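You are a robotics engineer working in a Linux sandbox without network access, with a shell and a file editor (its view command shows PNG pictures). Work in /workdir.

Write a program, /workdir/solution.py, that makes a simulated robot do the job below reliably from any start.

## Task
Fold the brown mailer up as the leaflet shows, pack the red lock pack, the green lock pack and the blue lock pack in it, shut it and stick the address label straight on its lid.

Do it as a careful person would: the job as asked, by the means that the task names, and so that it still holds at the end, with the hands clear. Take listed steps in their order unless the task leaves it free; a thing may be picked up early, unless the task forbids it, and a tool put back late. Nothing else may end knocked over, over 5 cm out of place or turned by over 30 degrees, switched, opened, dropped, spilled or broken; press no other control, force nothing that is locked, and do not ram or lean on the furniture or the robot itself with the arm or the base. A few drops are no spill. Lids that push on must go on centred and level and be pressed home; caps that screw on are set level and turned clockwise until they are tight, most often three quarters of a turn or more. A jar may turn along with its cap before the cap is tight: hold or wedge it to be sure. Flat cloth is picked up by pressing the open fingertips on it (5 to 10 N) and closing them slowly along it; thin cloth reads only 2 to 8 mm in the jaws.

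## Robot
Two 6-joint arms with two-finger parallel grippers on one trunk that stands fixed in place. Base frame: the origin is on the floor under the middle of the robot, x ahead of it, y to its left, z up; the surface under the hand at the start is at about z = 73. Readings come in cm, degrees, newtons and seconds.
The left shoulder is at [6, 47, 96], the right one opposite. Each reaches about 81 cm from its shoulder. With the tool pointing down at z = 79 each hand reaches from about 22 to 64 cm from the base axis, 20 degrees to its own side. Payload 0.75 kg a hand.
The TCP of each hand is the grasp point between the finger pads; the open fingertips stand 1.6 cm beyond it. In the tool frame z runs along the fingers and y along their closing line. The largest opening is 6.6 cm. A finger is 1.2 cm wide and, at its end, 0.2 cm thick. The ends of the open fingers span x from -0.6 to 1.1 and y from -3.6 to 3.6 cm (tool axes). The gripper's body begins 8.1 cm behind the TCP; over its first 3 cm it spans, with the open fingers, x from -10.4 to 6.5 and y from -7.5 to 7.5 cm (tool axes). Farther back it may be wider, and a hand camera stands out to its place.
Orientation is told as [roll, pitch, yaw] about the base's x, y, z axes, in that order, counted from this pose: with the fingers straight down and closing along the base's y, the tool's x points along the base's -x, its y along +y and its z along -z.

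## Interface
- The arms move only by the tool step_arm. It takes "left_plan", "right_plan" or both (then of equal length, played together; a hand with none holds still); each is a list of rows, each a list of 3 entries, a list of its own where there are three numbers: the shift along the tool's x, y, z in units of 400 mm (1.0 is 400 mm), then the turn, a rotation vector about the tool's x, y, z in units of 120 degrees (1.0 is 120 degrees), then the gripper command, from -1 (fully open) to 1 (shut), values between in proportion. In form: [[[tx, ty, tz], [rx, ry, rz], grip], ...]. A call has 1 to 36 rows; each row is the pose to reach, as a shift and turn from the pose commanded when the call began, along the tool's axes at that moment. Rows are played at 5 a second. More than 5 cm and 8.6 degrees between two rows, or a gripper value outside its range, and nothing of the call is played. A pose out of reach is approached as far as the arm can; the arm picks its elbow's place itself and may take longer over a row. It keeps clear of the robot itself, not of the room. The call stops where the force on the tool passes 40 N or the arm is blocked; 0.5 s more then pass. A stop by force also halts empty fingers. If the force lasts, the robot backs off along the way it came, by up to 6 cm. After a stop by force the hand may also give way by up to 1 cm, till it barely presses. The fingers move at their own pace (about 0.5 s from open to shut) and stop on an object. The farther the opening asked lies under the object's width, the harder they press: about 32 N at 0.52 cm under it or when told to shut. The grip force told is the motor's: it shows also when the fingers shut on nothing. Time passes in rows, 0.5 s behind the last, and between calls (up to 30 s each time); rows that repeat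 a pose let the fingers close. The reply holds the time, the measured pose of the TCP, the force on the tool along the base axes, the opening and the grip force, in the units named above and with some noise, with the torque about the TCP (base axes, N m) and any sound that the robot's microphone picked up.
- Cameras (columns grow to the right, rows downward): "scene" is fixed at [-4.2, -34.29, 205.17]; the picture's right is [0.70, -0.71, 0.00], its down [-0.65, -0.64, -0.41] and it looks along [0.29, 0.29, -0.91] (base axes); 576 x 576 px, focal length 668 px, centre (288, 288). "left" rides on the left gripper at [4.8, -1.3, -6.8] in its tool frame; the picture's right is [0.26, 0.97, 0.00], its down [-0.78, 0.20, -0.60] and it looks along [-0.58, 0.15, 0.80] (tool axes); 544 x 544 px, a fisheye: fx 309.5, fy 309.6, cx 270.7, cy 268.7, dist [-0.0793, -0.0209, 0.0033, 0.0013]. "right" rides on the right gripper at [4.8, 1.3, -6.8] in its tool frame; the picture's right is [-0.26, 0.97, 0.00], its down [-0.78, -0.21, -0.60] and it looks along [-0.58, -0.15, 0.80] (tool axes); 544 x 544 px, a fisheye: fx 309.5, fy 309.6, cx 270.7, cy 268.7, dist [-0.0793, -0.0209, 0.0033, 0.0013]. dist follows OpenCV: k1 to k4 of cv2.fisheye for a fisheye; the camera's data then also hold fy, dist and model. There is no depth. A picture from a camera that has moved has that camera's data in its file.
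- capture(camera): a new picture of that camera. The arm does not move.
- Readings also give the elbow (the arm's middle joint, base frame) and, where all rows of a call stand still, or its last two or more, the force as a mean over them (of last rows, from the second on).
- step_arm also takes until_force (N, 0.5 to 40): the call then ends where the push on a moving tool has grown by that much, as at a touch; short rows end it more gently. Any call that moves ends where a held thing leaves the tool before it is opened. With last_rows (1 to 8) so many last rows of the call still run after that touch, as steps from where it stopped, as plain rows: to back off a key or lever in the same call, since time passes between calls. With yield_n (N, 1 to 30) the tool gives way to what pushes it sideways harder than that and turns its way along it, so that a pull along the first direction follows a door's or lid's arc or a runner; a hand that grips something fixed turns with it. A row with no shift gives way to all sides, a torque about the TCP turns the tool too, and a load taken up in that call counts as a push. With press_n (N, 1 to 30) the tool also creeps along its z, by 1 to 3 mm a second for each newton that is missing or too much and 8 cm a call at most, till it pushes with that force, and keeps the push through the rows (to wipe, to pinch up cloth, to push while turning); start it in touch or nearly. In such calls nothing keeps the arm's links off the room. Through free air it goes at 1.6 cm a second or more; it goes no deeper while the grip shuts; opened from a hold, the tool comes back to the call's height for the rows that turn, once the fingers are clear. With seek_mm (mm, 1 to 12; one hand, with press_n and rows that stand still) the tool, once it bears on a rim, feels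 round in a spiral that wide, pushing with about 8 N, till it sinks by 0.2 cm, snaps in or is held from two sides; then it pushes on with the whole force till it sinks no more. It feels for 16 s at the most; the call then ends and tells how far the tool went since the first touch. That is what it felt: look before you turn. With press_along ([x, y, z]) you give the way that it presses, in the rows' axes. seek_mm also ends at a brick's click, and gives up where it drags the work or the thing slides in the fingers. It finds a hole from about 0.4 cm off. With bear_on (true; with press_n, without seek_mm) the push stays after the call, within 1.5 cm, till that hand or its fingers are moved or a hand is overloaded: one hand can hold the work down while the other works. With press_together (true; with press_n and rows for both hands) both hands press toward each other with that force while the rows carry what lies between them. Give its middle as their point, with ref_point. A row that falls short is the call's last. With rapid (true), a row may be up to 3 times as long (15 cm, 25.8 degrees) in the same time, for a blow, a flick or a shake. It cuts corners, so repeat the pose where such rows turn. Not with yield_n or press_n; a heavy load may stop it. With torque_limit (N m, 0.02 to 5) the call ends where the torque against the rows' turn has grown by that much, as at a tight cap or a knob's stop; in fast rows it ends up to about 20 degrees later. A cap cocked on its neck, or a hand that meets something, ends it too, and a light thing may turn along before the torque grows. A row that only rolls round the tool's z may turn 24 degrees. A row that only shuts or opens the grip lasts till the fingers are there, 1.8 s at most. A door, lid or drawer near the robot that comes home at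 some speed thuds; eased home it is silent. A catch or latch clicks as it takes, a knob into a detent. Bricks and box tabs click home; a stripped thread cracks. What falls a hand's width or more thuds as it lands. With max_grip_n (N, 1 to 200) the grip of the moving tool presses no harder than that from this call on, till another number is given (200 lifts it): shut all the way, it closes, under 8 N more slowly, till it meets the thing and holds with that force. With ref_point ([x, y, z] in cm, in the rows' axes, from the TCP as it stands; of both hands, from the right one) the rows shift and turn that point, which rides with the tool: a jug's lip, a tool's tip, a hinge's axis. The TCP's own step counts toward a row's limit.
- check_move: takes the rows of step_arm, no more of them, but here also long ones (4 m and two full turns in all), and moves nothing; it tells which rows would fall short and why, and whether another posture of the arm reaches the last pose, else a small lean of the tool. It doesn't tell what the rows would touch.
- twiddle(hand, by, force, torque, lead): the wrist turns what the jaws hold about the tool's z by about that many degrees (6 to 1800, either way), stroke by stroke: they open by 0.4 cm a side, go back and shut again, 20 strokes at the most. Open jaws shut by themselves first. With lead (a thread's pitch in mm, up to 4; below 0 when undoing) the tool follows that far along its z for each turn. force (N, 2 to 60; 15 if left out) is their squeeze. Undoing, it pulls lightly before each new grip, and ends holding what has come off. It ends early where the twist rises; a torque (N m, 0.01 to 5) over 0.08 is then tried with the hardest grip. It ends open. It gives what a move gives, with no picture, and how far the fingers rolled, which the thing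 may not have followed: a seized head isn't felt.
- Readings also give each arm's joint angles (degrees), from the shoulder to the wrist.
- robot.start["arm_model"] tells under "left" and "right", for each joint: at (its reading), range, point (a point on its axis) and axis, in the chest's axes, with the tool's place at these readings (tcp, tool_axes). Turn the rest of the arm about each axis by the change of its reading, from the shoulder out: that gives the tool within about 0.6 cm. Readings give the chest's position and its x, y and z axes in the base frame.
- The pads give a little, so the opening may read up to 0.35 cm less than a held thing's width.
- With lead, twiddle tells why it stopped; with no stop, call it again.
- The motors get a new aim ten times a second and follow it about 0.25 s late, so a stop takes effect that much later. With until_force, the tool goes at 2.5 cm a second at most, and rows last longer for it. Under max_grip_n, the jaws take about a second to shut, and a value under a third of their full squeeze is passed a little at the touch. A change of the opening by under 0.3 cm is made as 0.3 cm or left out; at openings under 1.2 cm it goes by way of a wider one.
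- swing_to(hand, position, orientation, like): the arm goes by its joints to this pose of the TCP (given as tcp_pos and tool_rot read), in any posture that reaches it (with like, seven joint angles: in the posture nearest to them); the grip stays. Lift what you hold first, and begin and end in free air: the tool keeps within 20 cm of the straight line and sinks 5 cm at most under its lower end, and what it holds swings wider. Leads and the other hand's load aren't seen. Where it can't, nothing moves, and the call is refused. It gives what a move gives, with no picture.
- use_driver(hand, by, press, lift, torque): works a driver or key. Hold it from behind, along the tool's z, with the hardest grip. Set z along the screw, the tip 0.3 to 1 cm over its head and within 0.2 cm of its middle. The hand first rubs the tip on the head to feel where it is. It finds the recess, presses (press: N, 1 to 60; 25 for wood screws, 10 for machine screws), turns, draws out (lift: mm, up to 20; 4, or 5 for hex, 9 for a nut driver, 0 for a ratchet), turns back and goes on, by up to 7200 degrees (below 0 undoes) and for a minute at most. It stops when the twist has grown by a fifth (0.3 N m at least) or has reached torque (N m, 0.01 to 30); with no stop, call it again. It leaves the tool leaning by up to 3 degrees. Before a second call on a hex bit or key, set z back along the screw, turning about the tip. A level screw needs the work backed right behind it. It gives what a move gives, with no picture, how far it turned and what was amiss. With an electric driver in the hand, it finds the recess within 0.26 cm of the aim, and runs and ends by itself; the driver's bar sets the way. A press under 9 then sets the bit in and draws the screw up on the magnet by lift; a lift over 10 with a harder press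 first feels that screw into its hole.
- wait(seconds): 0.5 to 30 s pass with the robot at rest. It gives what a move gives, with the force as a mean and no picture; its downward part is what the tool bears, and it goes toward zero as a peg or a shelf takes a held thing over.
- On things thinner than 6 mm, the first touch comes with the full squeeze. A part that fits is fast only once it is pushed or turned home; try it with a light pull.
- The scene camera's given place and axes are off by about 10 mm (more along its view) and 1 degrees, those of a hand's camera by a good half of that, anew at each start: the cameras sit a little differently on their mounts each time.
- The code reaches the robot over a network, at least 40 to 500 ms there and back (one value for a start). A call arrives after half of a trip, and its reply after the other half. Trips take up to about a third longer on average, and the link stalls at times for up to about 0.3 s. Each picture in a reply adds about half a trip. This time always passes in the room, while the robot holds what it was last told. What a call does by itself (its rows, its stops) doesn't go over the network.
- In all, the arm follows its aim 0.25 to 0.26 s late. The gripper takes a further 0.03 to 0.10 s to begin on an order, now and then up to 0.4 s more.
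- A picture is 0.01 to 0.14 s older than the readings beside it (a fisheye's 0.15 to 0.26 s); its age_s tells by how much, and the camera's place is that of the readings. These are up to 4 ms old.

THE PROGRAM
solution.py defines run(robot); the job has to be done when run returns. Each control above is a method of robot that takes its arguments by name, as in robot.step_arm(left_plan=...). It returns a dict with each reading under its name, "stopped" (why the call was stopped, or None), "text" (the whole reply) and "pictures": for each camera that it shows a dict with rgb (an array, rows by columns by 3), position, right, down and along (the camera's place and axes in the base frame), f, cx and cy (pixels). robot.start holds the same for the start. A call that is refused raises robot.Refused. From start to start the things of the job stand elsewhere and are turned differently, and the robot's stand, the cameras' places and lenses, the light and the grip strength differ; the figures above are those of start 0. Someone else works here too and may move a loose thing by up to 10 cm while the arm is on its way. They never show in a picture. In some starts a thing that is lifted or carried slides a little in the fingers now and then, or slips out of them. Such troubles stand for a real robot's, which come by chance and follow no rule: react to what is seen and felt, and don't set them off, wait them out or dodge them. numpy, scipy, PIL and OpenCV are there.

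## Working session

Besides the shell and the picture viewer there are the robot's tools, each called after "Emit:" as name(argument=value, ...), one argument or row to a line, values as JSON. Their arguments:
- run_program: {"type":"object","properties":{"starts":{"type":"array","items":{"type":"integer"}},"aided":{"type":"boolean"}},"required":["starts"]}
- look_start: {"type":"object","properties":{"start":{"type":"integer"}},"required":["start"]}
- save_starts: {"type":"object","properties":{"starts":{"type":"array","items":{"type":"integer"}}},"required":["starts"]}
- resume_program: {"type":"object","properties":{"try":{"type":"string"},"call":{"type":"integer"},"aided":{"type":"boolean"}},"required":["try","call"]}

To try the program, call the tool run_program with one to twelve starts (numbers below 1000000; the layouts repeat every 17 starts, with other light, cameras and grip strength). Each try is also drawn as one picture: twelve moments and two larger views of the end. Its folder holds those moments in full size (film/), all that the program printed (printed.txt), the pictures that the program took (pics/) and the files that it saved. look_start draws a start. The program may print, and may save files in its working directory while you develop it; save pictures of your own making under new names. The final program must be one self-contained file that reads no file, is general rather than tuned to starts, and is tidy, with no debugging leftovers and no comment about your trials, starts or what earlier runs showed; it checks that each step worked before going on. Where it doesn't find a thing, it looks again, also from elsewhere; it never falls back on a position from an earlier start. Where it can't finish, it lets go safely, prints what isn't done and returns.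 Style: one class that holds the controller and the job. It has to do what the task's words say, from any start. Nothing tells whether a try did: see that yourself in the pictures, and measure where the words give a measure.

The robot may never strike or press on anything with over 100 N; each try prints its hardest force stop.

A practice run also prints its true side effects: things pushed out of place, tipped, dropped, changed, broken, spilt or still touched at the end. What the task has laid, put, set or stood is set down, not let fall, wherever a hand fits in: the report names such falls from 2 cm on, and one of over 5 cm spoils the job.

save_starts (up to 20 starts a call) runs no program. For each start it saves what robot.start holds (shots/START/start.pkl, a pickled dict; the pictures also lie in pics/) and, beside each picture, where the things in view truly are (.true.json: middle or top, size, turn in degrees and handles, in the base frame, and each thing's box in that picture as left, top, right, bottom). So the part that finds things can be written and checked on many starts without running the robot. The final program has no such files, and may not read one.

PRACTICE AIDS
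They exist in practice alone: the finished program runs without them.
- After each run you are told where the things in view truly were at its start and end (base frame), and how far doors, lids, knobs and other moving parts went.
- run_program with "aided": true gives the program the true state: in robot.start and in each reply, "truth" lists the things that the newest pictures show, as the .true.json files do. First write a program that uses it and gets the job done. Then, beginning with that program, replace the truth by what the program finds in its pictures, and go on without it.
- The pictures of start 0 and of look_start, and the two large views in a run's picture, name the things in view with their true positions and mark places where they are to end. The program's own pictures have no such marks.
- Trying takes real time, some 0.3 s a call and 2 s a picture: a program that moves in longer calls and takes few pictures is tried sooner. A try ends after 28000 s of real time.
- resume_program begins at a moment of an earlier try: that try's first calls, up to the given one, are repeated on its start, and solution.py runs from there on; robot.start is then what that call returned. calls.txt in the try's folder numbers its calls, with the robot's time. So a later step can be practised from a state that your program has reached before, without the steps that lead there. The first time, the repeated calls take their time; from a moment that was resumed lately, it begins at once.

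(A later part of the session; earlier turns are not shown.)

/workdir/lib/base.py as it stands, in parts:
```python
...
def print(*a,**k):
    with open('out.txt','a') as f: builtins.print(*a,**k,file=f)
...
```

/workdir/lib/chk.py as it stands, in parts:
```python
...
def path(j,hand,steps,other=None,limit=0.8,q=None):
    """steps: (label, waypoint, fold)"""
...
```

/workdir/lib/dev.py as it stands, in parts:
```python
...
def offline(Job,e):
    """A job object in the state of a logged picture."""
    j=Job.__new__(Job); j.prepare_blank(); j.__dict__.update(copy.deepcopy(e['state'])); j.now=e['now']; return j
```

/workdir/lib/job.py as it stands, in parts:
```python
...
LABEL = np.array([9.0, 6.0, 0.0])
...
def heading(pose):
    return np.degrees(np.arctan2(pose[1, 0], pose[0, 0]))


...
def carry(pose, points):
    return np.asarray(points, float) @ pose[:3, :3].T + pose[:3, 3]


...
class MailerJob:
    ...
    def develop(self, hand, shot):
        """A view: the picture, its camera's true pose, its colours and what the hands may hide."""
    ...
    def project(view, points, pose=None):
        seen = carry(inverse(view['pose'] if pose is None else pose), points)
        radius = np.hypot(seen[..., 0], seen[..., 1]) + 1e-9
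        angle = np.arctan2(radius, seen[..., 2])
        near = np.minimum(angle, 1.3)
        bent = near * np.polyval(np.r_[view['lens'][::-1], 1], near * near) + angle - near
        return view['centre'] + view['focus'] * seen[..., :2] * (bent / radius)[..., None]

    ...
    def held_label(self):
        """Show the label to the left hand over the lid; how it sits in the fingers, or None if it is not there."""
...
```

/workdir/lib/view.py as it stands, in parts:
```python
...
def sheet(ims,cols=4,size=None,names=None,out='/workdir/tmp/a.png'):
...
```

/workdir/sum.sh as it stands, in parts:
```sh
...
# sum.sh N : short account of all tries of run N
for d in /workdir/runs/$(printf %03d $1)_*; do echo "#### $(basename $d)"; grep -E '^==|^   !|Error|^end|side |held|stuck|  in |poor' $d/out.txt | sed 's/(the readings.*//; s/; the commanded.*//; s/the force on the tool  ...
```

Emit:
run_program(
  starts=[18,20,14,22,8,26],
  aided=true,
)

```text
start 18: the program ran to its end; ended at 47 s after 41 calls; force stops 0; side effects: order label is still touched; picture: runs/096_start18/film.png
truly, at the start (base frame, cm): brown mailer middle [25.8, 3.1, 73.1], turned -69.0 degrees; red lock pack middle [43.1, 15.8, 74.3], turned -174.0 degrees; brown mailer inside top [26.2, 3.3, 73.3], turned -69.0 degrees; green lock pack middle [31.3, 27.7, 74.0], turned -151.0 degrees; blue lock pack middle [52.3, 27.7, 74.0], turned 166.0 degrees; address label middle [26.6, -35.8, 80.5], turned -93.0 degrees; brown mailer left lid wing middle [38.8, 19.5, 73.1], turned to 0.0 degrees (shut 90.0, open 0.0); brown mailer left back ear middle [29.9, 17.2, 73.1], turned to 0.0 degrees (shut 90.0, open 0.0); brown mailer right outer wall middle [30.4, -8.5, 73.1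], turned to -0.0 degrees (shut 90.0, open 0.0); brown mailer right wall top middle [31.7, -11.8, 73.1], turned to -0.0 degrees (shut 90.0, open 0.0); brown mailer right front ear middle [21.8, -11.0, 73.1], turned to -0.0 degrees (shut 90.0, open 0.0); brown mailer right back ear middle [38.4, -4.5, 73.1], turned to 0.0 degrees (shut 90.0, open 0.0); brown mailer front wall middle [17.4, -0.2, 73.1], turned to 0.0 degrees (shut 90.0, open 0.0); brown mailer right inner wall middle [32.9, -15.0, 73.1], turned to -0.0 degrees (shut 90.0, open 0.0); brown mailer back wall middle [34.3, 6.4, 73.1], turned to -0.0 degrees (shut 90.0, open 0.0); brown mailer lid middle [42.5, 9.7, 73.1], turned to -0.0 degrees (shut 90.0, open 0.0)
truly, at the end (base frame, cm): brown mailer middle [25.8, 3.1, 73.1], turned -69.0 degrees; red lock pack middle [43.1, 15.8, 74.3], turned -174.0 degrees; brown mailer inside top [26.2, 3.3, 73.3], turned -69.0 degrees; green lock pack middle [31.3, 27.7, 74.0], turned -151.0 degrees; blue lock pack middle [52.3, 27.7, 74.0], turned 166.0 degrees; address label middle [40.2, -2.1, 84.4], turned -90.0 degrees; brown mailer right back ear middle [38.4, -4.5, 73.1], turned to 0.0 degrees (shut 90.0, open 0.0); brown mailer tuck flap middle [50.5, 12.8, 73.1], turned to 0.0 degrees (shut 90.0, open 0.0); brown mailer lid middle [42.5, 9.7, 73.1], turned to -0.0 degrees (shut 90.0, open 0.0); brown mailer back wall middle [34.3, 6.4, 73.1], turned to -0.0 degrees (shut 90.0, open 0.0); brown mailer right outer wall middle [30.4, -8.5, 73.1], turned to -0.0 degrees (shut 90.0, open 0.0); brown mailer right lid wing middle [46.4, -0.1, 73.1], turned to 0.0 degrees (shut 90.0, open 0.0); brown mailer right wall top middle [31.7, -11.8, 73.1], turned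 to -0.0 degrees (shut 90.0, open 0.0); brown mailer right inner wall middle [32.9, -15.0, 73.1], turned to -0.0 degrees (shut 90.0, open 0.0); brown mailer left lid wing middle [38.8, 19.5, 73.1], turned to 0.0 degrees (shut 90.0, open 0.0); brown mailer right front ear middle [21.8, -11.0, 73.1], turned to -0.0 degrees (shut 90.0, open 0.0)
truly, parts that move: brown mailer left lid wing turns from 90 (shut) to 0 (open) degrees: 0 at the start, 0 to 0 on the way, 0 at the end; brown mailer left back ear turns from 90 (shut) to 0 (open) degrees: 0 at the start, 0 to 0 on the way, 0 at the end; brown mailer right outer wall turns from 90 (shut) to 0 (open) degrees: -0 at the start, -0 to -0 on the way, -0 at the end; brown mailer right wall top turns from 90 (shut) to 0 (open) degrees: -0 at the start, -0 to -0 on the way, -0 at the end; brown mailer right front ear turns from 90 (shut) to 0 (open) degrees: -0 at the start, -0 to -0 on the way, -0 at the end; brown mailer right back ear turns from 90 (shut) to 0 (open) degrees: 0 at the start, 0 to 0 on the way, 0 at the end; brown mailer front wall turns from 90 (shut) to 0 (open) degrees: 0 at the start, 0 to 0 on the way, 0 at the end; brown mailer right inner wall turns from 90 (shut) to 0 (open) degrees: -0 at the start, -0 to -0 on the way, -0 at the end

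start 20: the program ran to its end; ended at 54 s after 44 calls; force stops 0; side effects: order label is still touched; picture: runs/096_start20/film.png
truly, at the start (base frame, cm): brown mailer middle [27.2, -11.2, 73.1], turned -68.0 degrees; red lock pack middle [32.1, 10.9, 74.0], turned -111.0 degrees; brown mailer inside top [27.6, -11.0, 73.3], turned -68.0 degrees; green lock pack middle [29.3, 20.9, 74.0], turned -160.0 degrees; blue lock pack middle [56.6, 13.8, 74.0], turned 39.0 degrees; address label middle [27.4, -43.7, 80.5], turned -74.0 degrees; brown mailer right back ear middle [39.9, -18.5, 73.1], turned to 0.0 degrees (shut 90.0, open 0.0); brown mailer right outer wall middle [32.0, -22.7, 73.1], turned to -0.0 degrees (shut 90.0, open 0.0); brown mailer right wall top middle [33.3, -25.9, 73.1], turned to 0.0 degrees (shut 90.0, open 0.0); brown mailer right inner wall middle [34.6, -29.1, 73.1], turned to 0.0 degrees (shut 90.0, open 0.0); brown mailer back wall middle [35.6, -7.7, 73.1], turned to -0.0 degrees (shut 90.0, open 0.0); brown mailer right lid wing middle [47.9, -14.0, 73.1], turned to 0.0 degrees (shut 90.0, open 0.0); brown mailer right front ear middle [23.4, -25.3, 73.1], turned to -0.0 degrees (shut 90.0, open 0.0); brown mailer left back ear middle [31.0, 3.0, 73.1], turned to 0.0 degrees (shut 90.0, open 0.0); brown mailer lid middle [43.8, -4.3, 73.1], turned to -0.0 degrees (shut 90.0, open 0.0); brown mailer left wall top middle [21.1, 3.6, 73.1], turned to 0.0 degrees (shut 90.0, open 0.0)
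truly, at the end (base frame, cm): brown mailer middle [27.2, -11.2, 73.1], turned -68.0 degrees; red lock pack middle [32.1, 10.9, 74.0], turned -111.0 degrees; brown mailer inside top [27.6, -11.0, 73.3], turned -68.0 degrees; green lock pack middle [29.3, 20.9, 74.0], turned -160.0 degrees; blue lock pack middle [56.6, 13.8, 74.0], turned 39.0 degrees; address label middle [39.6, -1.6, 84.8], turned -90.0 degrees; brown mailer back wall middle [35.6, -7.7, 73.1], turned to -0.0 degrees (shut 90.0, open 0.0); brown mailer left back ear middle [31.0, 3.0, 73.1], turned to 0.0 degrees (shut 90.0, open 0.0); brown mailer lid middle [43.8, -4.3, 73.1], turned to -0.0 degrees (shut 90.0, open 0.0); brown mailer left lid wing middle [39.8, 5.5, 73.1], turned to 0.0 degrees (shut 90.0, open 0.0); brown mailer tuck flap middle [51.7, -1.0, 73.1], turned to -0.0 degrees (shut 90.0, open 0.0); brown mailer left outer wall middle [22.4, 0.4, 73.1], turned to -0.0 degrees (shut 90.0, open 0.0); brown mailer left wall top middle [21.1, 3.6, 73.1], turned to 0.0 degrees (shut 90.0, open 0.0); brown mailer right lid wing middle [47.9, -14.0, 73.1], turned to 0.0 degrees (shut 90.0, open 0.0); brown mailer right back ear middle [39.9, -18.5, 73.1], turned to 0.0 degrees (shut 90.0, open 0.0); brown mailer left inner wall middle [19.8, 6.8, 73.1], turned to 0.0 degrees (shut 90.0, open 0.0)
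truly, parts that move: brown mailer right back ear turns from 90 (shut) to 0 (open) degrees: 0 at the start, 0 to 0 on the way, 0 at the end; brown mailer right outer wall turns from 90 (shut) to 0 (open) degrees: -0 at the start, -0 to -0 on the way, -0 at the end; brown mailer right wall top turns from 90 (shut) to 0 (open) degrees: 0 at the start, 0 to 0 on the way, 0 at the end; brown mailer right inner wall turns from 90 (shut) to 0 (open) degrees: 0 at the start, 0 to 0 on the way, 0 at the end; brown mailer back wall turns from 90 (shut) to 0 (open) degrees: -0 at the start, -0 to -0 on the way, -0 at the end; brown mailer right lid wing turns from 90 (shut) to 0 (open) degrees: 0 at the start, 0 to 0 on the way, 0 at the end; brown mailer right front ear turns from 90 (shut) to 0 (open) degrees: -0 at the start, -0 to -0 on the way, -0 at the end; brown mailer left back ear turns from 90 (shut) to 0 (open) degrees: 0 at the start, 0 to 0 on the way, 0 at the end

start 14: the program ran to its end; ended at 78 s after 60 calls; force stops 0; side effects: order label is still touched; picture: runs/096_start14/film.png
truly, at the start (base frame, cm): brown mailer middle [25.6, -6.1, 73.1], turned -99.0 degrees; red lock pack middle [46.1, 10.2, 74.0], turned -59.0 degrees; brown mailer inside top [26.0, -6.2, 73.3], turned -99.0 degrees; green lock pack middle [41.0, 20.6, 74.0], turned 20.0 degrees; blue lock pack middle [57.6, 19.9, 74.0], turned 50.0 degrees; address label middle [30.1, -41.3, 80.5], turned -86.0 degrees; brown mailer right back ear middle [32.6, -19.0, 73.1], turned to 0.0 degrees (shut 90.0, open 0.0); brown mailer left inner wall middle [28.7, 13.0, 73.1], turned to 0.0 degrees (shut 90.0, open 0.0); brown mailer left wall top middle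 [28.1, 9.6, 73.1], turned to 0.0 degrees (shut 90.0, open 0.0); brown mailer right outer wall middle [23.6, -18.5, 73.1], turned to -0.0 degrees (shut 90.0, open 0.0); brown mailer right wall top middle [23.1, -21.9, 73.1], turned to 0.0 degrees (shut 90.0, open 0.0); brown mailer left outer wall middle [27.6, 6.2, 73.1], turned to -0.0 degrees (shut 90.0, open 0.0); brown mailer back wall middle [34.6, -7.6, 73.1], turned to -0.0 degrees (shut 90.0, open 0.0); brown mailer right inner wall middle [22.5, -25.3, 73.1], turned to 0.0 degrees (shut 90.0, open 0.0); brown mailer left back ear middle [36.2, 3.9, 73.1], turned to 0.0 degrees (shut 90.0, open 0.0); brown mailer right lid wing middle [41.7, -19.4, 73.1], turned to 0.0 degrees (shut 90.0, open 0.0)
truly, at the end (base frame, cm): brown mailer middle [25.6, -6.1, 73.1], turned -99.0 degrees; red lock pack middle [46.1, 10.2, 74.0], turned -59.0 degrees; brown mailer inside top [26.0, -6.2, 73.3], turned -99.0 degrees; green lock pack middle [41.0, 20.6, 74.0], turned 20.0 degrees; blue lock pack middle [57.6, 19.9, 74.0], turned 50.0 degrees; address label middle [40.1, -2.7, 84.2], turned -91.0 degrees; brown mailer back wall middle [34.6, -7.6, 73.1], turned to -0.0 degrees (shut 90.0, open 0.0); brown mailer left back ear middle [36.2, 3.9, 73.1], turned to 0.0 degrees (shut 90.0, open 0.0); brown mailer left lid wing middle [45.1, 1.4, 73.1], turned to 0.0 degrees (shut 90.0, open 0.0); brown mailer lid middle [43.3, -9.0, 73.1], turned to -0.0 degrees (shut 90.0, open 0.0); brown mailer left outer wall middle [27.6, 6.2, 73.1], turned to -0.0 degrees (shut 90.0, open 0.0); brown mailer left wall top middle [28.1, 9.6, 73.1], turned to 0.0 degrees (shut 90.0, open 0.0); brown mailer left inner wall middle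 [28.7, 13.0, 73.1], turned to 0.0 degrees (shut 90.0, open 0.0); brown mailer right back ear middle [32.6, -19.0, 73.1], turned to 0.0 degrees (shut 90.0, open 0.0); brown mailer tuck flap middle [51.7, -10.3, 73.1], turned to -0.0 degrees (shut 90.0, open 0.0); brown mailer right lid wing middle [41.7, -19.4, 73.1], turned to 0.0 degrees (shut 90.0, open 0.0)
truly, parts that move: brown mailer right back ear turns from 90 (shut) to 0 (open) degrees: 0 at the start, 0 to 0 on the way, 0 at the end; brown mailer left inner wall turns from 90 (shut) to 0 (open) degrees: 0 at the start, 0 to 0 on the way, 0 at the end; brown mailer left wall top turns from 90 (shut) to 0 (open) degrees: 0 at the start, 0 to 0 on the way, 0 at the end; brown mailer right outer wall turns from 90 (shut) to 0 (open) degrees: -0 at the start, -0 to -0 on the way, -0 at the end; brown mailer right wall top turns from 90 (shut) to 0 (open) degrees: 0 at the start, 0 to 0 on the way, 0 at the end; brown mailer left outer wall turns from 90 (shut) to 0 (open) degrees: -0 at the start, -0 to -0 on the way, -0 at the end; brown mailer back wall turns from 90 (shut) to 0 (open) degrees: -0 at the start, -0 to -0 on the way, -0 at the end; brown mailer right inner wall turns from 90 (shut) to 0 (open) degrees: 0 at the start, 0 to 0 on the way, 0 at the end

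start 22: the program ran to its end; ended at 44 s after 39 calls; force stops 0; side effects: order label is still touched; picture: runs/096_start22/film.png
truly, at the start (base frame, cm): brown mailer middle [25.8, 4.2, 73.1], turned -72.0 degrees; red lock pack middle [28.0, 29.5, 74.0], turned -87.0 degrees; brown mailer inside top [26.2, 4.4, 73.3], turned -72.0 degrees; green lock pack middle [39.0, 31.0, 74.0], turned 113.0 degrees; blue lock pack middle [47.7, 21.5, 74.2], turned 121.0 degrees; address label middle [33.9, -33.8, 80.5], turned -81.0 degrees; brown mailer right outer wall middle [29.7, -7.6, 73.1], turned to -0.0 degrees (shut 90.0, open 0.0); brown mailer right wall top middle [30.8, -10.9, 73.1], turned to -0.0 degrees (shut 90.0, open 0.0); brown mailer right front ear middle [21.0, -9.6, 73.1], turned to -0.0 degrees (shut 90.0, open 0.0); brown mailer right inner wall middle [31.9, -14.2, 73.1], turned to -0.0 degrees (shut 90.0, open 0.0); brown mailer right back ear middle [37.9, -4.0, 73.2], turned to -0.0 degrees (shut 90.0, open 0.0); brown mailer front wall middle [17.2, 1.4, 73.1], turned to 0.0 degrees (shut 90.0, open 0.0); brown mailer back wall middle [34.4, 7.1, 73.1], turned to -0.0 degrees (shut 90.0, open 0.0); brown mailer right lid wing middle [46.2, -0.1, 73.1], turned to 0.0 degrees (shut 90.0, open 0.0); brown mailer lid middle [42.8, 9.9, 73.1], turned to -0.0 degrees (shut 90.0, open 0.0); brown mailer left outer wall middle [21.9, 16.1, 73.1], turned to 0.0 degrees (shut 90.0, open 0.0)
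truly, at the end (base frame, cm): brown mailer middle [25.8, 4.2, 73.1], turned -72.0 degrees; red lock pack middle [28.0, 29.5, 74.0], turned -87.0 degrees; brown mailer inside top [26.2, 4.4, 73.3], turned -72.0 degrees; green lock pack middle [39.0, 31.0, 74.0], turned 113.0 degrees; blue lock pack middle [47.7, 21.5, 74.2], turned 121.0 degrees; address label middle [41.1, -2.5, 83.4], turned -90.0 degrees; brown mailer right back ear middle [37.9, -4.0, 73.2], turned to -0.0 degrees (shut 90.0, open 0.0); brown mailer tuck flap middle [50.9, 12.5, 73.1], turned to -0.0 degrees (shut 90.0, open 0.0); brown mailer lid middle [42.8, 9.9, 73.1], turned to -0.0 degrees (shut 90.0, open 0.0); brown mailer back wall middle [34.4, 7.1, 73.1], turned to -0.0 degrees (shut 90.0, open 0.0); brown mailer right outer wall middle [29.7, -7.6, 73.1], turned to -0.0 degrees (shut 90.0, open 0.0); brown mailer right lid wing middle [46.2, -0.1, 73.1], turned to 0.0 degrees (shut 90.0, open 0.0); brown mailer right wall top middle [30.8, -10.9, 73.1], turned to -0.0 degrees (shut 90.0, open 0.0); brown mailer right inner wall middle [31.9, -14.2, 73.1], turned to -0.0 degrees (shut 90.0, open 0.0); brown mailer left lid wing middle [39.6, 19.9, 73.1], turned to 0.0 degrees (shut 90.0, open 0.0); brown mailer right front ear middle [21.0, -9.6, 73.1], turned to -0.0 degrees (shut 90.0, open 0.0)
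truly, parts that move: brown mailer right outer wall turns from 90 (shut) to 0 (open) degrees: -0 at the start, -0 to -0 on the way, -0 at the end; brown mailer right wall top turns from 90 (shut) to 0 (open) degrees: -0 at the start, -0 to -0 on the way, -0 at the end; brown mailer right front ear turns from 90 (shut) to 0 (open) degrees: -0 at the start, -0 to -0 on the way, -0 at the end; brown mailer right inner wall turns from 90 (shut) to 0 (open) degrees: -0 at the start, -0 to -0 on the way, -0 at the end; brown mailer right back ear turns from 90 (shut) to 0 (open) degrees: -0 at the start, -0 to -0 on the way, -0 at the end; brown mailer front wall turns from 90 (shut) to 0 (open) degrees: 0 at the start, 0 to 0 on the way, 0 at the end; brown mailer back wall turns from 90 (shut) to 0 (open) degrees: -0 at the start, -0 to -0 on the way, -0 at the end; brown mailer right lid wing turns from 90 (shut) to 0 (open) degrees: 0 at the start, 0 to 0 on the way, 0 at the end

start 8: the program ran to its end; ended at 45 s after 41 calls; force stops 0; side effects: order label is still touched; picture: runs/096_start8/film.png
truly, at the start (base frame, cm): brown mailer middle [29.6, -7.0, 73.1], turned -91.0 degrees; red lock pack middle [31.5, 23.4, 74.0], turned -171.0 degrees; brown mailer inside top [30.0, -7.0, 73.3], turned -91.0 degrees; green lock pack middle [64.4, 24.0, 74.0], turned 76.0 degrees; blue lock pack middle [48.1, 14.5, 74.0], turned -61.0 degrees; address label middle [43.5, -35.4, 80.5], turned -68.0 degrees; brown mailer front wall middle [20.6, -6.8, 73.1], turned to 0.0 degrees (shut 90.0, open 0.0); brown mailer back wall middle [38.6, -7.1, 73.1], turned to -0.0 degrees (shut 90.0, open 0.0); brown mailer right outer wall middle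 [29.4, -19.5, 73.1], turned to -0.0 degrees (shut 90.0, open 0.0); brown mailer left inner wall middle [29.9, 12.5, 73.1], turned to 0.0 degrees (shut 90.0, open 0.0); brown mailer left wall top middle [29.8, 9.0, 73.1], turned to 0.0 degrees (shut 90.0, open 0.0); brown mailer right front ear middle [20.5, -18.4, 73.1], turned to -0.0 degrees (shut 90.0, open 0.0); brown mailer left outer wall middle [29.8, 5.5, 73.1], turned to -0.0 degrees (shut 90.0, open 0.0); brown mailer left front ear middle [20.8, 4.8, 73.1], turned to -0.0 degrees (shut 90.0, open 0.0); brown mailer right wall top middle [29.3, -22.9, 73.1], turned to 0.0 degrees (shut 90.0, open 0.0); brown mailer right back ear middle [38.3, -18.7, 73.1], turned to 0.0 degrees (shut 90.0, open 0.0)
truly, at the end (base frame, cm): brown mailer middle [29.6, -7.0, 73.1], turned -91.0 degrees; red lock pack middle [31.5, 23.4, 74.0], turned -171.0 degrees; brown mailer inside top [30.0, -7.0, 73.3], turned -91.0 degrees; green lock pack middle [64.4, 24.0, 74.0], turned 76.0 degrees; blue lock pack middle [48.1, 14.5, 74.0], turned -61.0 degrees; address label middle [40.8, -2.3, 83.7], turned -90.0 degrees; brown mailer back wall middle [38.6, -7.1, 73.1], turned to -0.0 degrees (shut 90.0, open 0.0); brown mailer left back ear middle [38.7, 4.5, 73.1], turned to 0.0 degrees (shut 90.0, open 0.0); brown mailer left lid wing middle [47.7, 3.3, 73.1], turned to 0.0 degrees (shut 90.0, open 0.0); brown mailer left outer wall middle [29.8, 5.5, 73.1], turned to -0.0 degrees (shut 90.0, open 0.0); brown mailer left wall top middle [29.8, 9.0, 73.1], turned to 0.0 degrees (shut 90.0, open 0.0); brown mailer lid middle [47.5, -7.2, 73.1], turned to -0.0 degrees (shut 90.0, open 0.0); brown mailer left inner wall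 middle [29.9, 12.5, 73.1], turned to 0.0 degrees (shut 90.0, open 0.0); brown mailer left front ear middle [20.8, 4.8, 73.1], turned to -0.0 degrees (shut 90.0, open 0.0); brown mailer front wall middle [20.6, -6.8, 73.1], turned to 0.0 degrees (shut 90.0, open 0.0); brown mailer right back ear middle [38.3, -18.7, 73.1], turned to 0.0 degrees (shut 90.0, open 0.0)
truly, parts that move: brown mailer front wall turns from 90 (shut) to 0 (open) degrees: 0 at the start, 0 to 0 on the way, 0 at the end; brown mailer back wall turns from 90 (shut) to 0 (open) degrees: -0 at the start, -0 to -0 on the way, -0 at the end; brown mailer right outer wall turns from 90 (shut) to 0 (open) degrees: -0 at the start, -0 to -0 on the way, -0 at the end; brown mailer left inner wall turns from 90 (shut) to 0 (open) degrees: 0 at the start, 0 to 0 on the way, 0 at the end; brown mailer left wall top turns from 90 (shut) to 0 (open) degrees: 0 at the start, 0 to 0 on the way, 0 at the end; brown mailer right front ear turns from 90 (shut) to 0 (open) degrees: -0 at the start, -0 to -0 on the way, -0 at the end; brown mailer left outer wall turns from 90 (shut) to 0 (open) degrees: -0 at the start, -0 to -0 on the way, -0 at the end; brown mailer left front ear turns from 90 (shut) to 0 (open) degrees: -0 at the start, -0 to -0 on the way, -0 at the end

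start 26: the program ran to its end; ended at 44 s after 41 calls; force stops 0; side effects: order label is still touched; picture: runs/096_start26/film.png
truly, at the start (base frame, cm): brown mailer middle [30.3, 0.8, 73.2], turned -68.0 degrees; red lock pack middle [32.4, 25.9, 74.0], turned 6.0 degrees; brown mailer inside top [30.6, 1.0, 73.3], turned -68.0 degrees; green lock pack middle [50.2, 15.8, 74.3], turned -3.0 degrees; blue lock pack middle [57.0, 16.5, 74.2], turned 172.0 degrees; address label middle [33.4, -36.6, 80.5], turned -97.0 degrees; brown mailer left back ear middle [34.1, 15.0, 73.2], turned to 0.0 degrees (shut 90.0, open 0.0); brown mailer left lid wing middle [42.9, 17.4, 73.1], turned to 0.0 degrees (shut 90.0, open 0.0); brown mailer left outer wall middle [25.5, 12.4, 73.2], turned to 0.0 degrees (shut 90.0, open 0.0); brown mailer back wall middle [38.7, 4.3, 73.2], turned to 0.0 degrees (shut 90.0, open 0.0); brown mailer lid middle [46.9, 7.7, 73.1], turned to -0.0 degrees (shut 90.0, open 0.0); brown mailer left wall top middle [24.2, 15.6, 73.2], turned to -0.0 degrees (shut 90.0, open 0.0); brown mailer left inner wall middle [22.9, 18.8, 73.2], turned to -0.0 degrees (shut 90.0, open 0.0); brown mailer tuck flap middle [54.8, 10.9, 73.1], turned to -0.0 degrees (shut 90.0, open 0.0); brown mailer right wall top middle [36.3, -13.9, 73.2], turned to -0.0 degrees (shut 90.0, open 0.0); brown mailer right outer wall middle [35.0, -10.7, 73.2], turned to -0.0 degrees (shut 90.0, open 0.0)
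truly, at the end (base frame, cm): brown mailer middle [30.3, 0.8, 73.2], turned -68.0 degrees; red lock pack middle [32.4, 25.9, 74.0], turned 6.0 degrees; brown mailer inside top [30.6, 1.0, 73.3], turned -68.0 degrees; green lock pack middle [50.2, 15.8, 74.3], turned -3.0 degrees; blue lock pack middle [57.0, 16.5, 74.2], turned 172.0 degrees; address label middle [40.6, -1.9, 84.0], turned -90.0 degrees; brown mailer lid middle [46.9, 7.7, 73.1], turned to -0.0 degrees (shut 90.0, open 0.0); brown mailer back wall middle [38.7, 4.3, 73.2], turned to 0.0 degrees (shut 90.0, open 0.0); brown mailer right back ear middle [42.9, -6.5, 73.2], turned to -0.0 degrees (shut 90.0, open 0.0); brown mailer tuck flap middle [54.8, 10.9, 73.1], turned to -0.0 degrees (shut 90.0, open 0.0); brown mailer right outer wall middle [35.0, -10.7, 73.2], turned to -0.0 degrees (shut 90.0, open 0.0); brown mailer left lid wing middle [42.9, 17.4, 73.1], turned to 0.0 degrees (shut 90.0, open 0.0); brown mailer right wall top middle [36.3, -13.9, 73.2], turned to -0.0 degrees (shut 90.0, open 0.0); brown mailer right lid wing middle [50.9, -2.1, 73.1], turned to 0.0 degrees (shut 90.0, open 0.0); brown mailer front wall middle [21.9, -2.6, 73.1], turned to 0.0 degrees (shut 90.0, open 0.0); brown mailer right front ear middle [26.4, -13.3, 73.2], turned to -0.0 degrees (shut 90.0, open 0.0)
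truly, parts that move: brown mailer left back ear turns from 90 (shut) to 0 (open) degrees: 0 at the start, 0 to 0 on the way, 0 at the end; brown mailer left lid wing turns from 90 (shut) to 0 (open) degrees: 0 at the start, 0 to 0 on the way, 0 at the end; brown mailer left outer wall turns from 90 (shut) to 0 (open) degrees: 0 at the start, 0 to 0 on the way, 0 at the end; brown mailer back wall turns from 90 (shut) to 0 (open) degrees: 0 at the start, 0 to 0 on the way, 0 at the end; brown mailer lid turns from 90 (shut) to 0 (open) degrees: -0 at the start, -0 to -0 on the way, -0 at the end; brown mailer left wall top turns from 90 (shut) to 0 (open) degrees: -0 at the start, -0 to -0 on the way, -0 at the end; brown mailer left inner wall turns from 90 (shut) to 0 (open) degrees: -0 at the start, -0 to -0 on the way, -0 at the end; brown mailer tuck flap turns from 90 (shut) to 0 (open) degrees: -0 at the start, -0 to -0 on the way, -0 at the end
```

```bash
cd /workdir; for d in runs/096_*; do echo "### $d"; grep -v 'pic[0-9]\|calibrated' $d/out.txt | sed 's/np.float64//g; s/array//g' | cut -c1-190; done
```

```text
### runs/096_start14
[ 30.58 -40.88  80.99] 4.683289368094869
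   label [30.1, -41.3, 80.5] -86.0 0 [80.4, 80.6] 6.59 lid [43.3, -9.0, 73.1] -0.0
== found @20 t=28.5 12:45
   tilt 64 12
   label at [ 30.36 -41.12  80.8 ] 4.613473939964723
   label [30.1, -41.3, 80.5] -86.0 0 [80.4, 80.6] 4.9 lid [43.3, -9.0, 73.1] -0.0
   ?26 {'r platform': 0.3}
   r tip [-10.72  41.14   7.58] miss [-0.04  0.1   0.01] F [-5. -2.  2.] w 4.9
   label [30.1, -41.3, 80.5] -86.0 0 [80.4, 80.6] 4.9 lid [43.3, -9.0, 73.1] -0.0
   label [31.8, -41.1, 80.6] -85.0 0 [80.5, 80.6] 0.0 lid [43.3, -9.0, 73.1] -0.0
   label [31.8, -41.1, 80.6] -85.0 0 [80.5, 80.6] 0.0 lid [43.3, -9.0, 73.1] -0.0
   held None
   label [31.8, -41.1, 80.6] -85.0 0 [80.5, 80.6] 0.0 lid [43.3, -9.0, 73.1] -0.0
   tilt 64 12
   label at [ 32.09 -40.92  80.78] 5.180173174376902
   label [31.8, -41.1, 80.6] -85.0 0 [80.5, 80.6] 4.81 lid [43.3, -9.0, 73.1] -0.0
   ?47 {'r platform': 0.3}
   r tip [-8.94 40.98  7.57] miss [0.01 0.08 0.02] F [-6. -2.  2.] w 4.81
   label [31.8, -41.1, 80.5] -85.0 0 [80.5, 80.6] 4.81 lid [43.3, -9.0, 73.1] -0.0
   label [32.2, -41.0, 82.4] -85.0 19 [80.5, 84.2] 0.02 lid [43.3, -9.0, 73.1] -0.0
   label [34.0, -41.0, 88.4] -85.0 67 [84.2, 92.5] 0.02 lid [43.3, -9.0, 73.1] -0.0
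   held (([ 1.09, -0.88,  0.02]), ([ -4.44, -20.99,  26.29]))
   label [40.1, -2.7, 84.3] -91.0 37 [81.7, 86.9] 0.02 lid [43.3, -9.0, 73.1] -0.0
== held @60 t=78.2 12:47
end @60 t=78.2
### runs/096_start18
[ 26.61 -35.76  81.25] -2.895261997403152
   label [26.6, -35.8, 80.5] -93.0 0 [80.4, 80.6] 6.61 lid [42.5, 9.7, 73.1] -0.0
== found @20 t=25.9 12:46
   tilt 76 12
   label at [ 26.55 -35.92  81.14] -2.5163390167940873
   label [26.6, -35.8, 80.5] -93.0 0 [80.4, 80.6] 6.61 lid [42.5, 9.7, 73.1] -0.0
   ?27 {'r platform': 0.3}
   r tip [-13.88  35.97   7.34] miss [-0.08 -0.08 -0.17] F [-9. -4.  2.] w 6.61
   label [26.7, -35.8, 80.9] -93.0 12 [80.5, 81.2] 6.61 lid [42.5, 9.7, 73.1] -0.0
   label [26.6, -35.7, 82.8] -93.0 29 [80.5, 85.1] 0.04 lid [42.5, 9.7, 73.1] -0.0
   label [29.9, -36.1, 88.9] -93.0 77 [84.4, 93.3] 0.04 lid [42.5, 9.7, 73.1] -0.0
   held (([-1.63, -0.21,  0.07]), ([-1.41,  0.62,  0.64]))
   label [40.2, -2.2, 84.4] -90.0 37 [81.8, 87.1] 0.04 lid [42.5, 9.7, 73.1] -0.0
== held @41 t=46.5 12:46
end @41 t=46.5
### runs/096_start20
[ 28.06 -43.67  81.19] 16.36154361119244
   label [27.4, -43.7, 80.5] -74.0 0 [80.4, 80.6] 6.6 lid [43.8, -4.3, 73.1] -0.0
== found @20 t=27.3 12:46
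   tilt 72 -12
   label at [ 27.9  -43.89  80.72] 16.696662902227946
   label [27.4, -43.7, 80.5] -74.0 0 [80.4, 80.6] 6.6 lid [43.8, -4.3, 73.1] -0.0
   r tip [-12.44  44.03   7.21] miss [-0.06  0.08 -0.13] F [-8. -1.  4.] w 6.6
   label [27.4, -43.7, 80.5] -74.0 0 [80.4, 80.6] 6.6 lid [43.8, -4.3, 73.1] -0.0
   label [27.6, -43.8, 82.9] -75.0 30 [80.5, 85.3] 0.04 lid [43.8, -4.3, 73.1] -0.0
   label [30.1, -43.0, 89.2] -75.0 74 [84.9, 93.6] 0.04 lid [43.8, -4.3, 73.1] -0.0
   held (([-1.05,  0.65, -0.05]), ([-0.12,  1.28,  2.07]))
   label [39.6, -1.5, 84.8] -90.0 37 [82.1, 87.5] 0.04 lid [43.8, -4.3, 73.1] -0.0
== held @44 t=54.4 12:46
end @44 t=54.4
### runs/096_start22
[ 33.52 -33.89  81.17] 8.041768504098705
   label [33.9, -33.8, 80.5] -81.0 0 [80.4, 80.6] 6.59 lid [42.8, 9.9, 73.1] -0.0
== found @20 t=26.1 12:45
   tilt 56 12
   label at [ 33.32 -34.02  81.07] 8.353898363315446
   label [33.9, -33.8, 80.5] -81.0 0 [80.4, 80.6] 3.7 lid [42.8, 9.9, 73.1] -0.0
   ?25 {'r platform': 0.3}
   ?26 {'r platform': 0.7}
   r tip [-8.09 34.05  7.93] miss [0.13 0.26 0.03] F [-4. -2.  2.] w 3.7
   label [33.9, -33.8, 80.6] -81.0 0 [80.5, 80.8] 3.7 lid [42.8, 9.9, 73.1] -0.0
   ?29 {'r platform': 0.1}
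   label [34.8, -33.6, 82.1] -81.0 13 [80.5, 83.7] 0.02 lid [42.8, 9.9, 73.1] -0.0
   label [36.0, -33.8, 88.1] -82.0 60 [84.2, 92.0] 0.02 lid [42.8, 9.9, 73.1] -0.0
   held (([ 0.11, -0.28,  0.09]), ([-1.86, -1.29, -0.03]))
   label [41.1, -2.5, 83.4] -90.0 37 [80.7, 86.1] 0.02 lid [42.8, 9.9, 73.1] -0.0
== held @39 t=44.3 12:46
end @39 t=44.3
### runs/096_start26
[ 33.33 -36.96  81.11] -7.305182013877418
   label [33.4, -36.6, 80.5] -97.0 0 [80.4, 80.6] 6.59 lid [46.9, 7.7, 73.1] -0.0
== found @20 t=24.9 12:45
   tilt 56 0
   label at [ 33.07 -37.01  81.11] -7.00706169328125
   label [33.4, -36.6, 80.5] -97.0 0 [80.4, 80.6] 3.7 lid [46.9, 7.7, 73.1] -0.0
   ?27 {'r platform': 0.8}
   r tip [-8.41 36.66  7.92] miss [ 0.07  0.09 -0.01] F [-6. -3.  4.] w 3.7
   label [33.4, -36.6, 80.6] -97.0 0 [80.5, 80.7] 3.7 lid [46.9, 7.7, 73.1] -0.0
   ?30 {'r platform': 0.2}
   label [33.8, -36.6, 82.4] -97.0 21 [80.5, 84.2] 0.0 lid [46.9, 7.7, 73.1] -0.0
   label [35.0, -36.9, 88.6] -98.0 60 [84.7, 92.5] 0.0 lid [46.9, 7.7, 73.1] -0.0
   held (([ 1.01, -5.75, -3.72]), ([-12.55,  -7.07,  10.02]))
   label [40.6, -2.0, 84.0] -91.0 37 [81.3, 86.6] 0.0 lid [46.9, 7.7, 73.1] -0.0
== held @41 t=43.8 12:46
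end @41 t=43.8
### runs/096_start8
[ 43.74 -35.32  81.03] 21.707267702312954
   label [43.5, -35.4, 80.5] -68.0 0 [80.4, 80.6] 6.59 lid None None
== found @20 t=25.3 12:45
   tilt 56 24
   label at [ 43.81 -35.71  81.04] 21.756390684219575
   label [43.5, -35.4, 80.5] -68.0 0 [80.4, 80.6] 3.7 lid None None
   r tip [ 2.47 36.27  7.88] miss [ 0.07  0.19 -0.  ] F [-5. -3.  2.] w 3.7
   label [43.5, -35.4, 80.7] -68.0 0 [80.5, 80.9] 3.7 lid None None
   label [44.3, -35.1, 82.1] -68.0 14 [80.5, 83.8] 0.0 lid None None
   label [45.5, -34.7, 88.3] -69.0 60 [84.4, 92.2] 0.0 lid None None
   held (([ 0.96, -0.39,  0.1 ]), ([-1.72,  0.46, -0.49]))
   label [40.8, -2.3, 83.7] -90.0 37 [81.1, 86.4] 0.0 lid [47.5, -7.2, 73.1] -0.0
== held @41 t=45.0 12:46
end @41 t=45.0
```

```bash
cd /workdir; cat > tmp/e12.py <<'EOF'
import sys,pickle; sys.path.insert(0,'/workdir/lib')
import job,dev,view
from job import *
job.say=lambda *a:None; job.lab=lambda j:None
ims=[];names=[]
for r in ('96_14','96_18','96_20','96_22','96_26','96_8','95_22'):
    L=view.log(r)
    c=[i for i,e in enumerate(L) if e['cam']=='left' and e['now']['right_width']<0.3 and L[i-1]['cam']=='left' and i+1<len(L) and L[i+1]['cam']=='right' and e['state']['label'] is not None] 
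    if r=='95_22': c=[i for i,e in enumerate(L) if e['cam']=='left' and e['tag']=='shut' and e['now']['right_width']<0.3 and L[i-1]['cam']=='left' and L[i+1]['cam']=='right']
    for i in c:
        e=L[i]; j=dev.offline(MailerJob,e); j.swing=getattr(j,'swing',np.eye(4)); v=j.develop('left',e['pic']); j.go=lambda **k:None; j.picture=lambda h:v
        keep=[]; f=j.fit_label
        def fl(view,pose,*a):
            o=f(view,pose,*a); keep.extend([pose,o]); return o
        j.fit_label=fl; g=j.held_label()
        im=(255*(v['rgb']/255.)**0.8).astype(np.uint8)
        for p,col in zip(keep,((255,0,0),(0,255,0))):
            if p is None: continue
            ends=LABEL/2*[[1,1,0],[-1,1,0],[-1,-1,0],[1,-1,0],[1,1,0]]; rim=np.concatenate([np.linspace(a,b,12) for a,b in zip(ends,ends[1:])])
            for q in j.project(v,carry(p,rim)): cv2.circle(im,tuple(int(x) for x in q),1,col,-1)
        ims.append(im[::-1,::-1]); names.append(f'{r} {i}'); print(r,i,None if g is None else (g[:2,3].round(2),round(heading(g),1)))
view.sheet(ims,4,450,names)
EOF
python3 tmp/e12.py
```

```text
96_14 22 None
96_14 35 (array([ 1.09, -0.88]), np.float64(28.2))
96_18 22 (array([-1.63, -0.21]), np.float64(0.6))
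96_20 22 (array([-1.05,  0.65]), np.float64(2.1))
96_22 22 (array([ 0.11, -0.28]), np.float64(-0.0))
96_26 22 (array([ 1.01, -5.75]), np.float64(10.7))
96_8 22 (array([ 0.96, -0.39]), np.float64(-0.5))
95_22 128 None
95_22 139 (array([0.73, 0.06]), np.float64(0.1))
```

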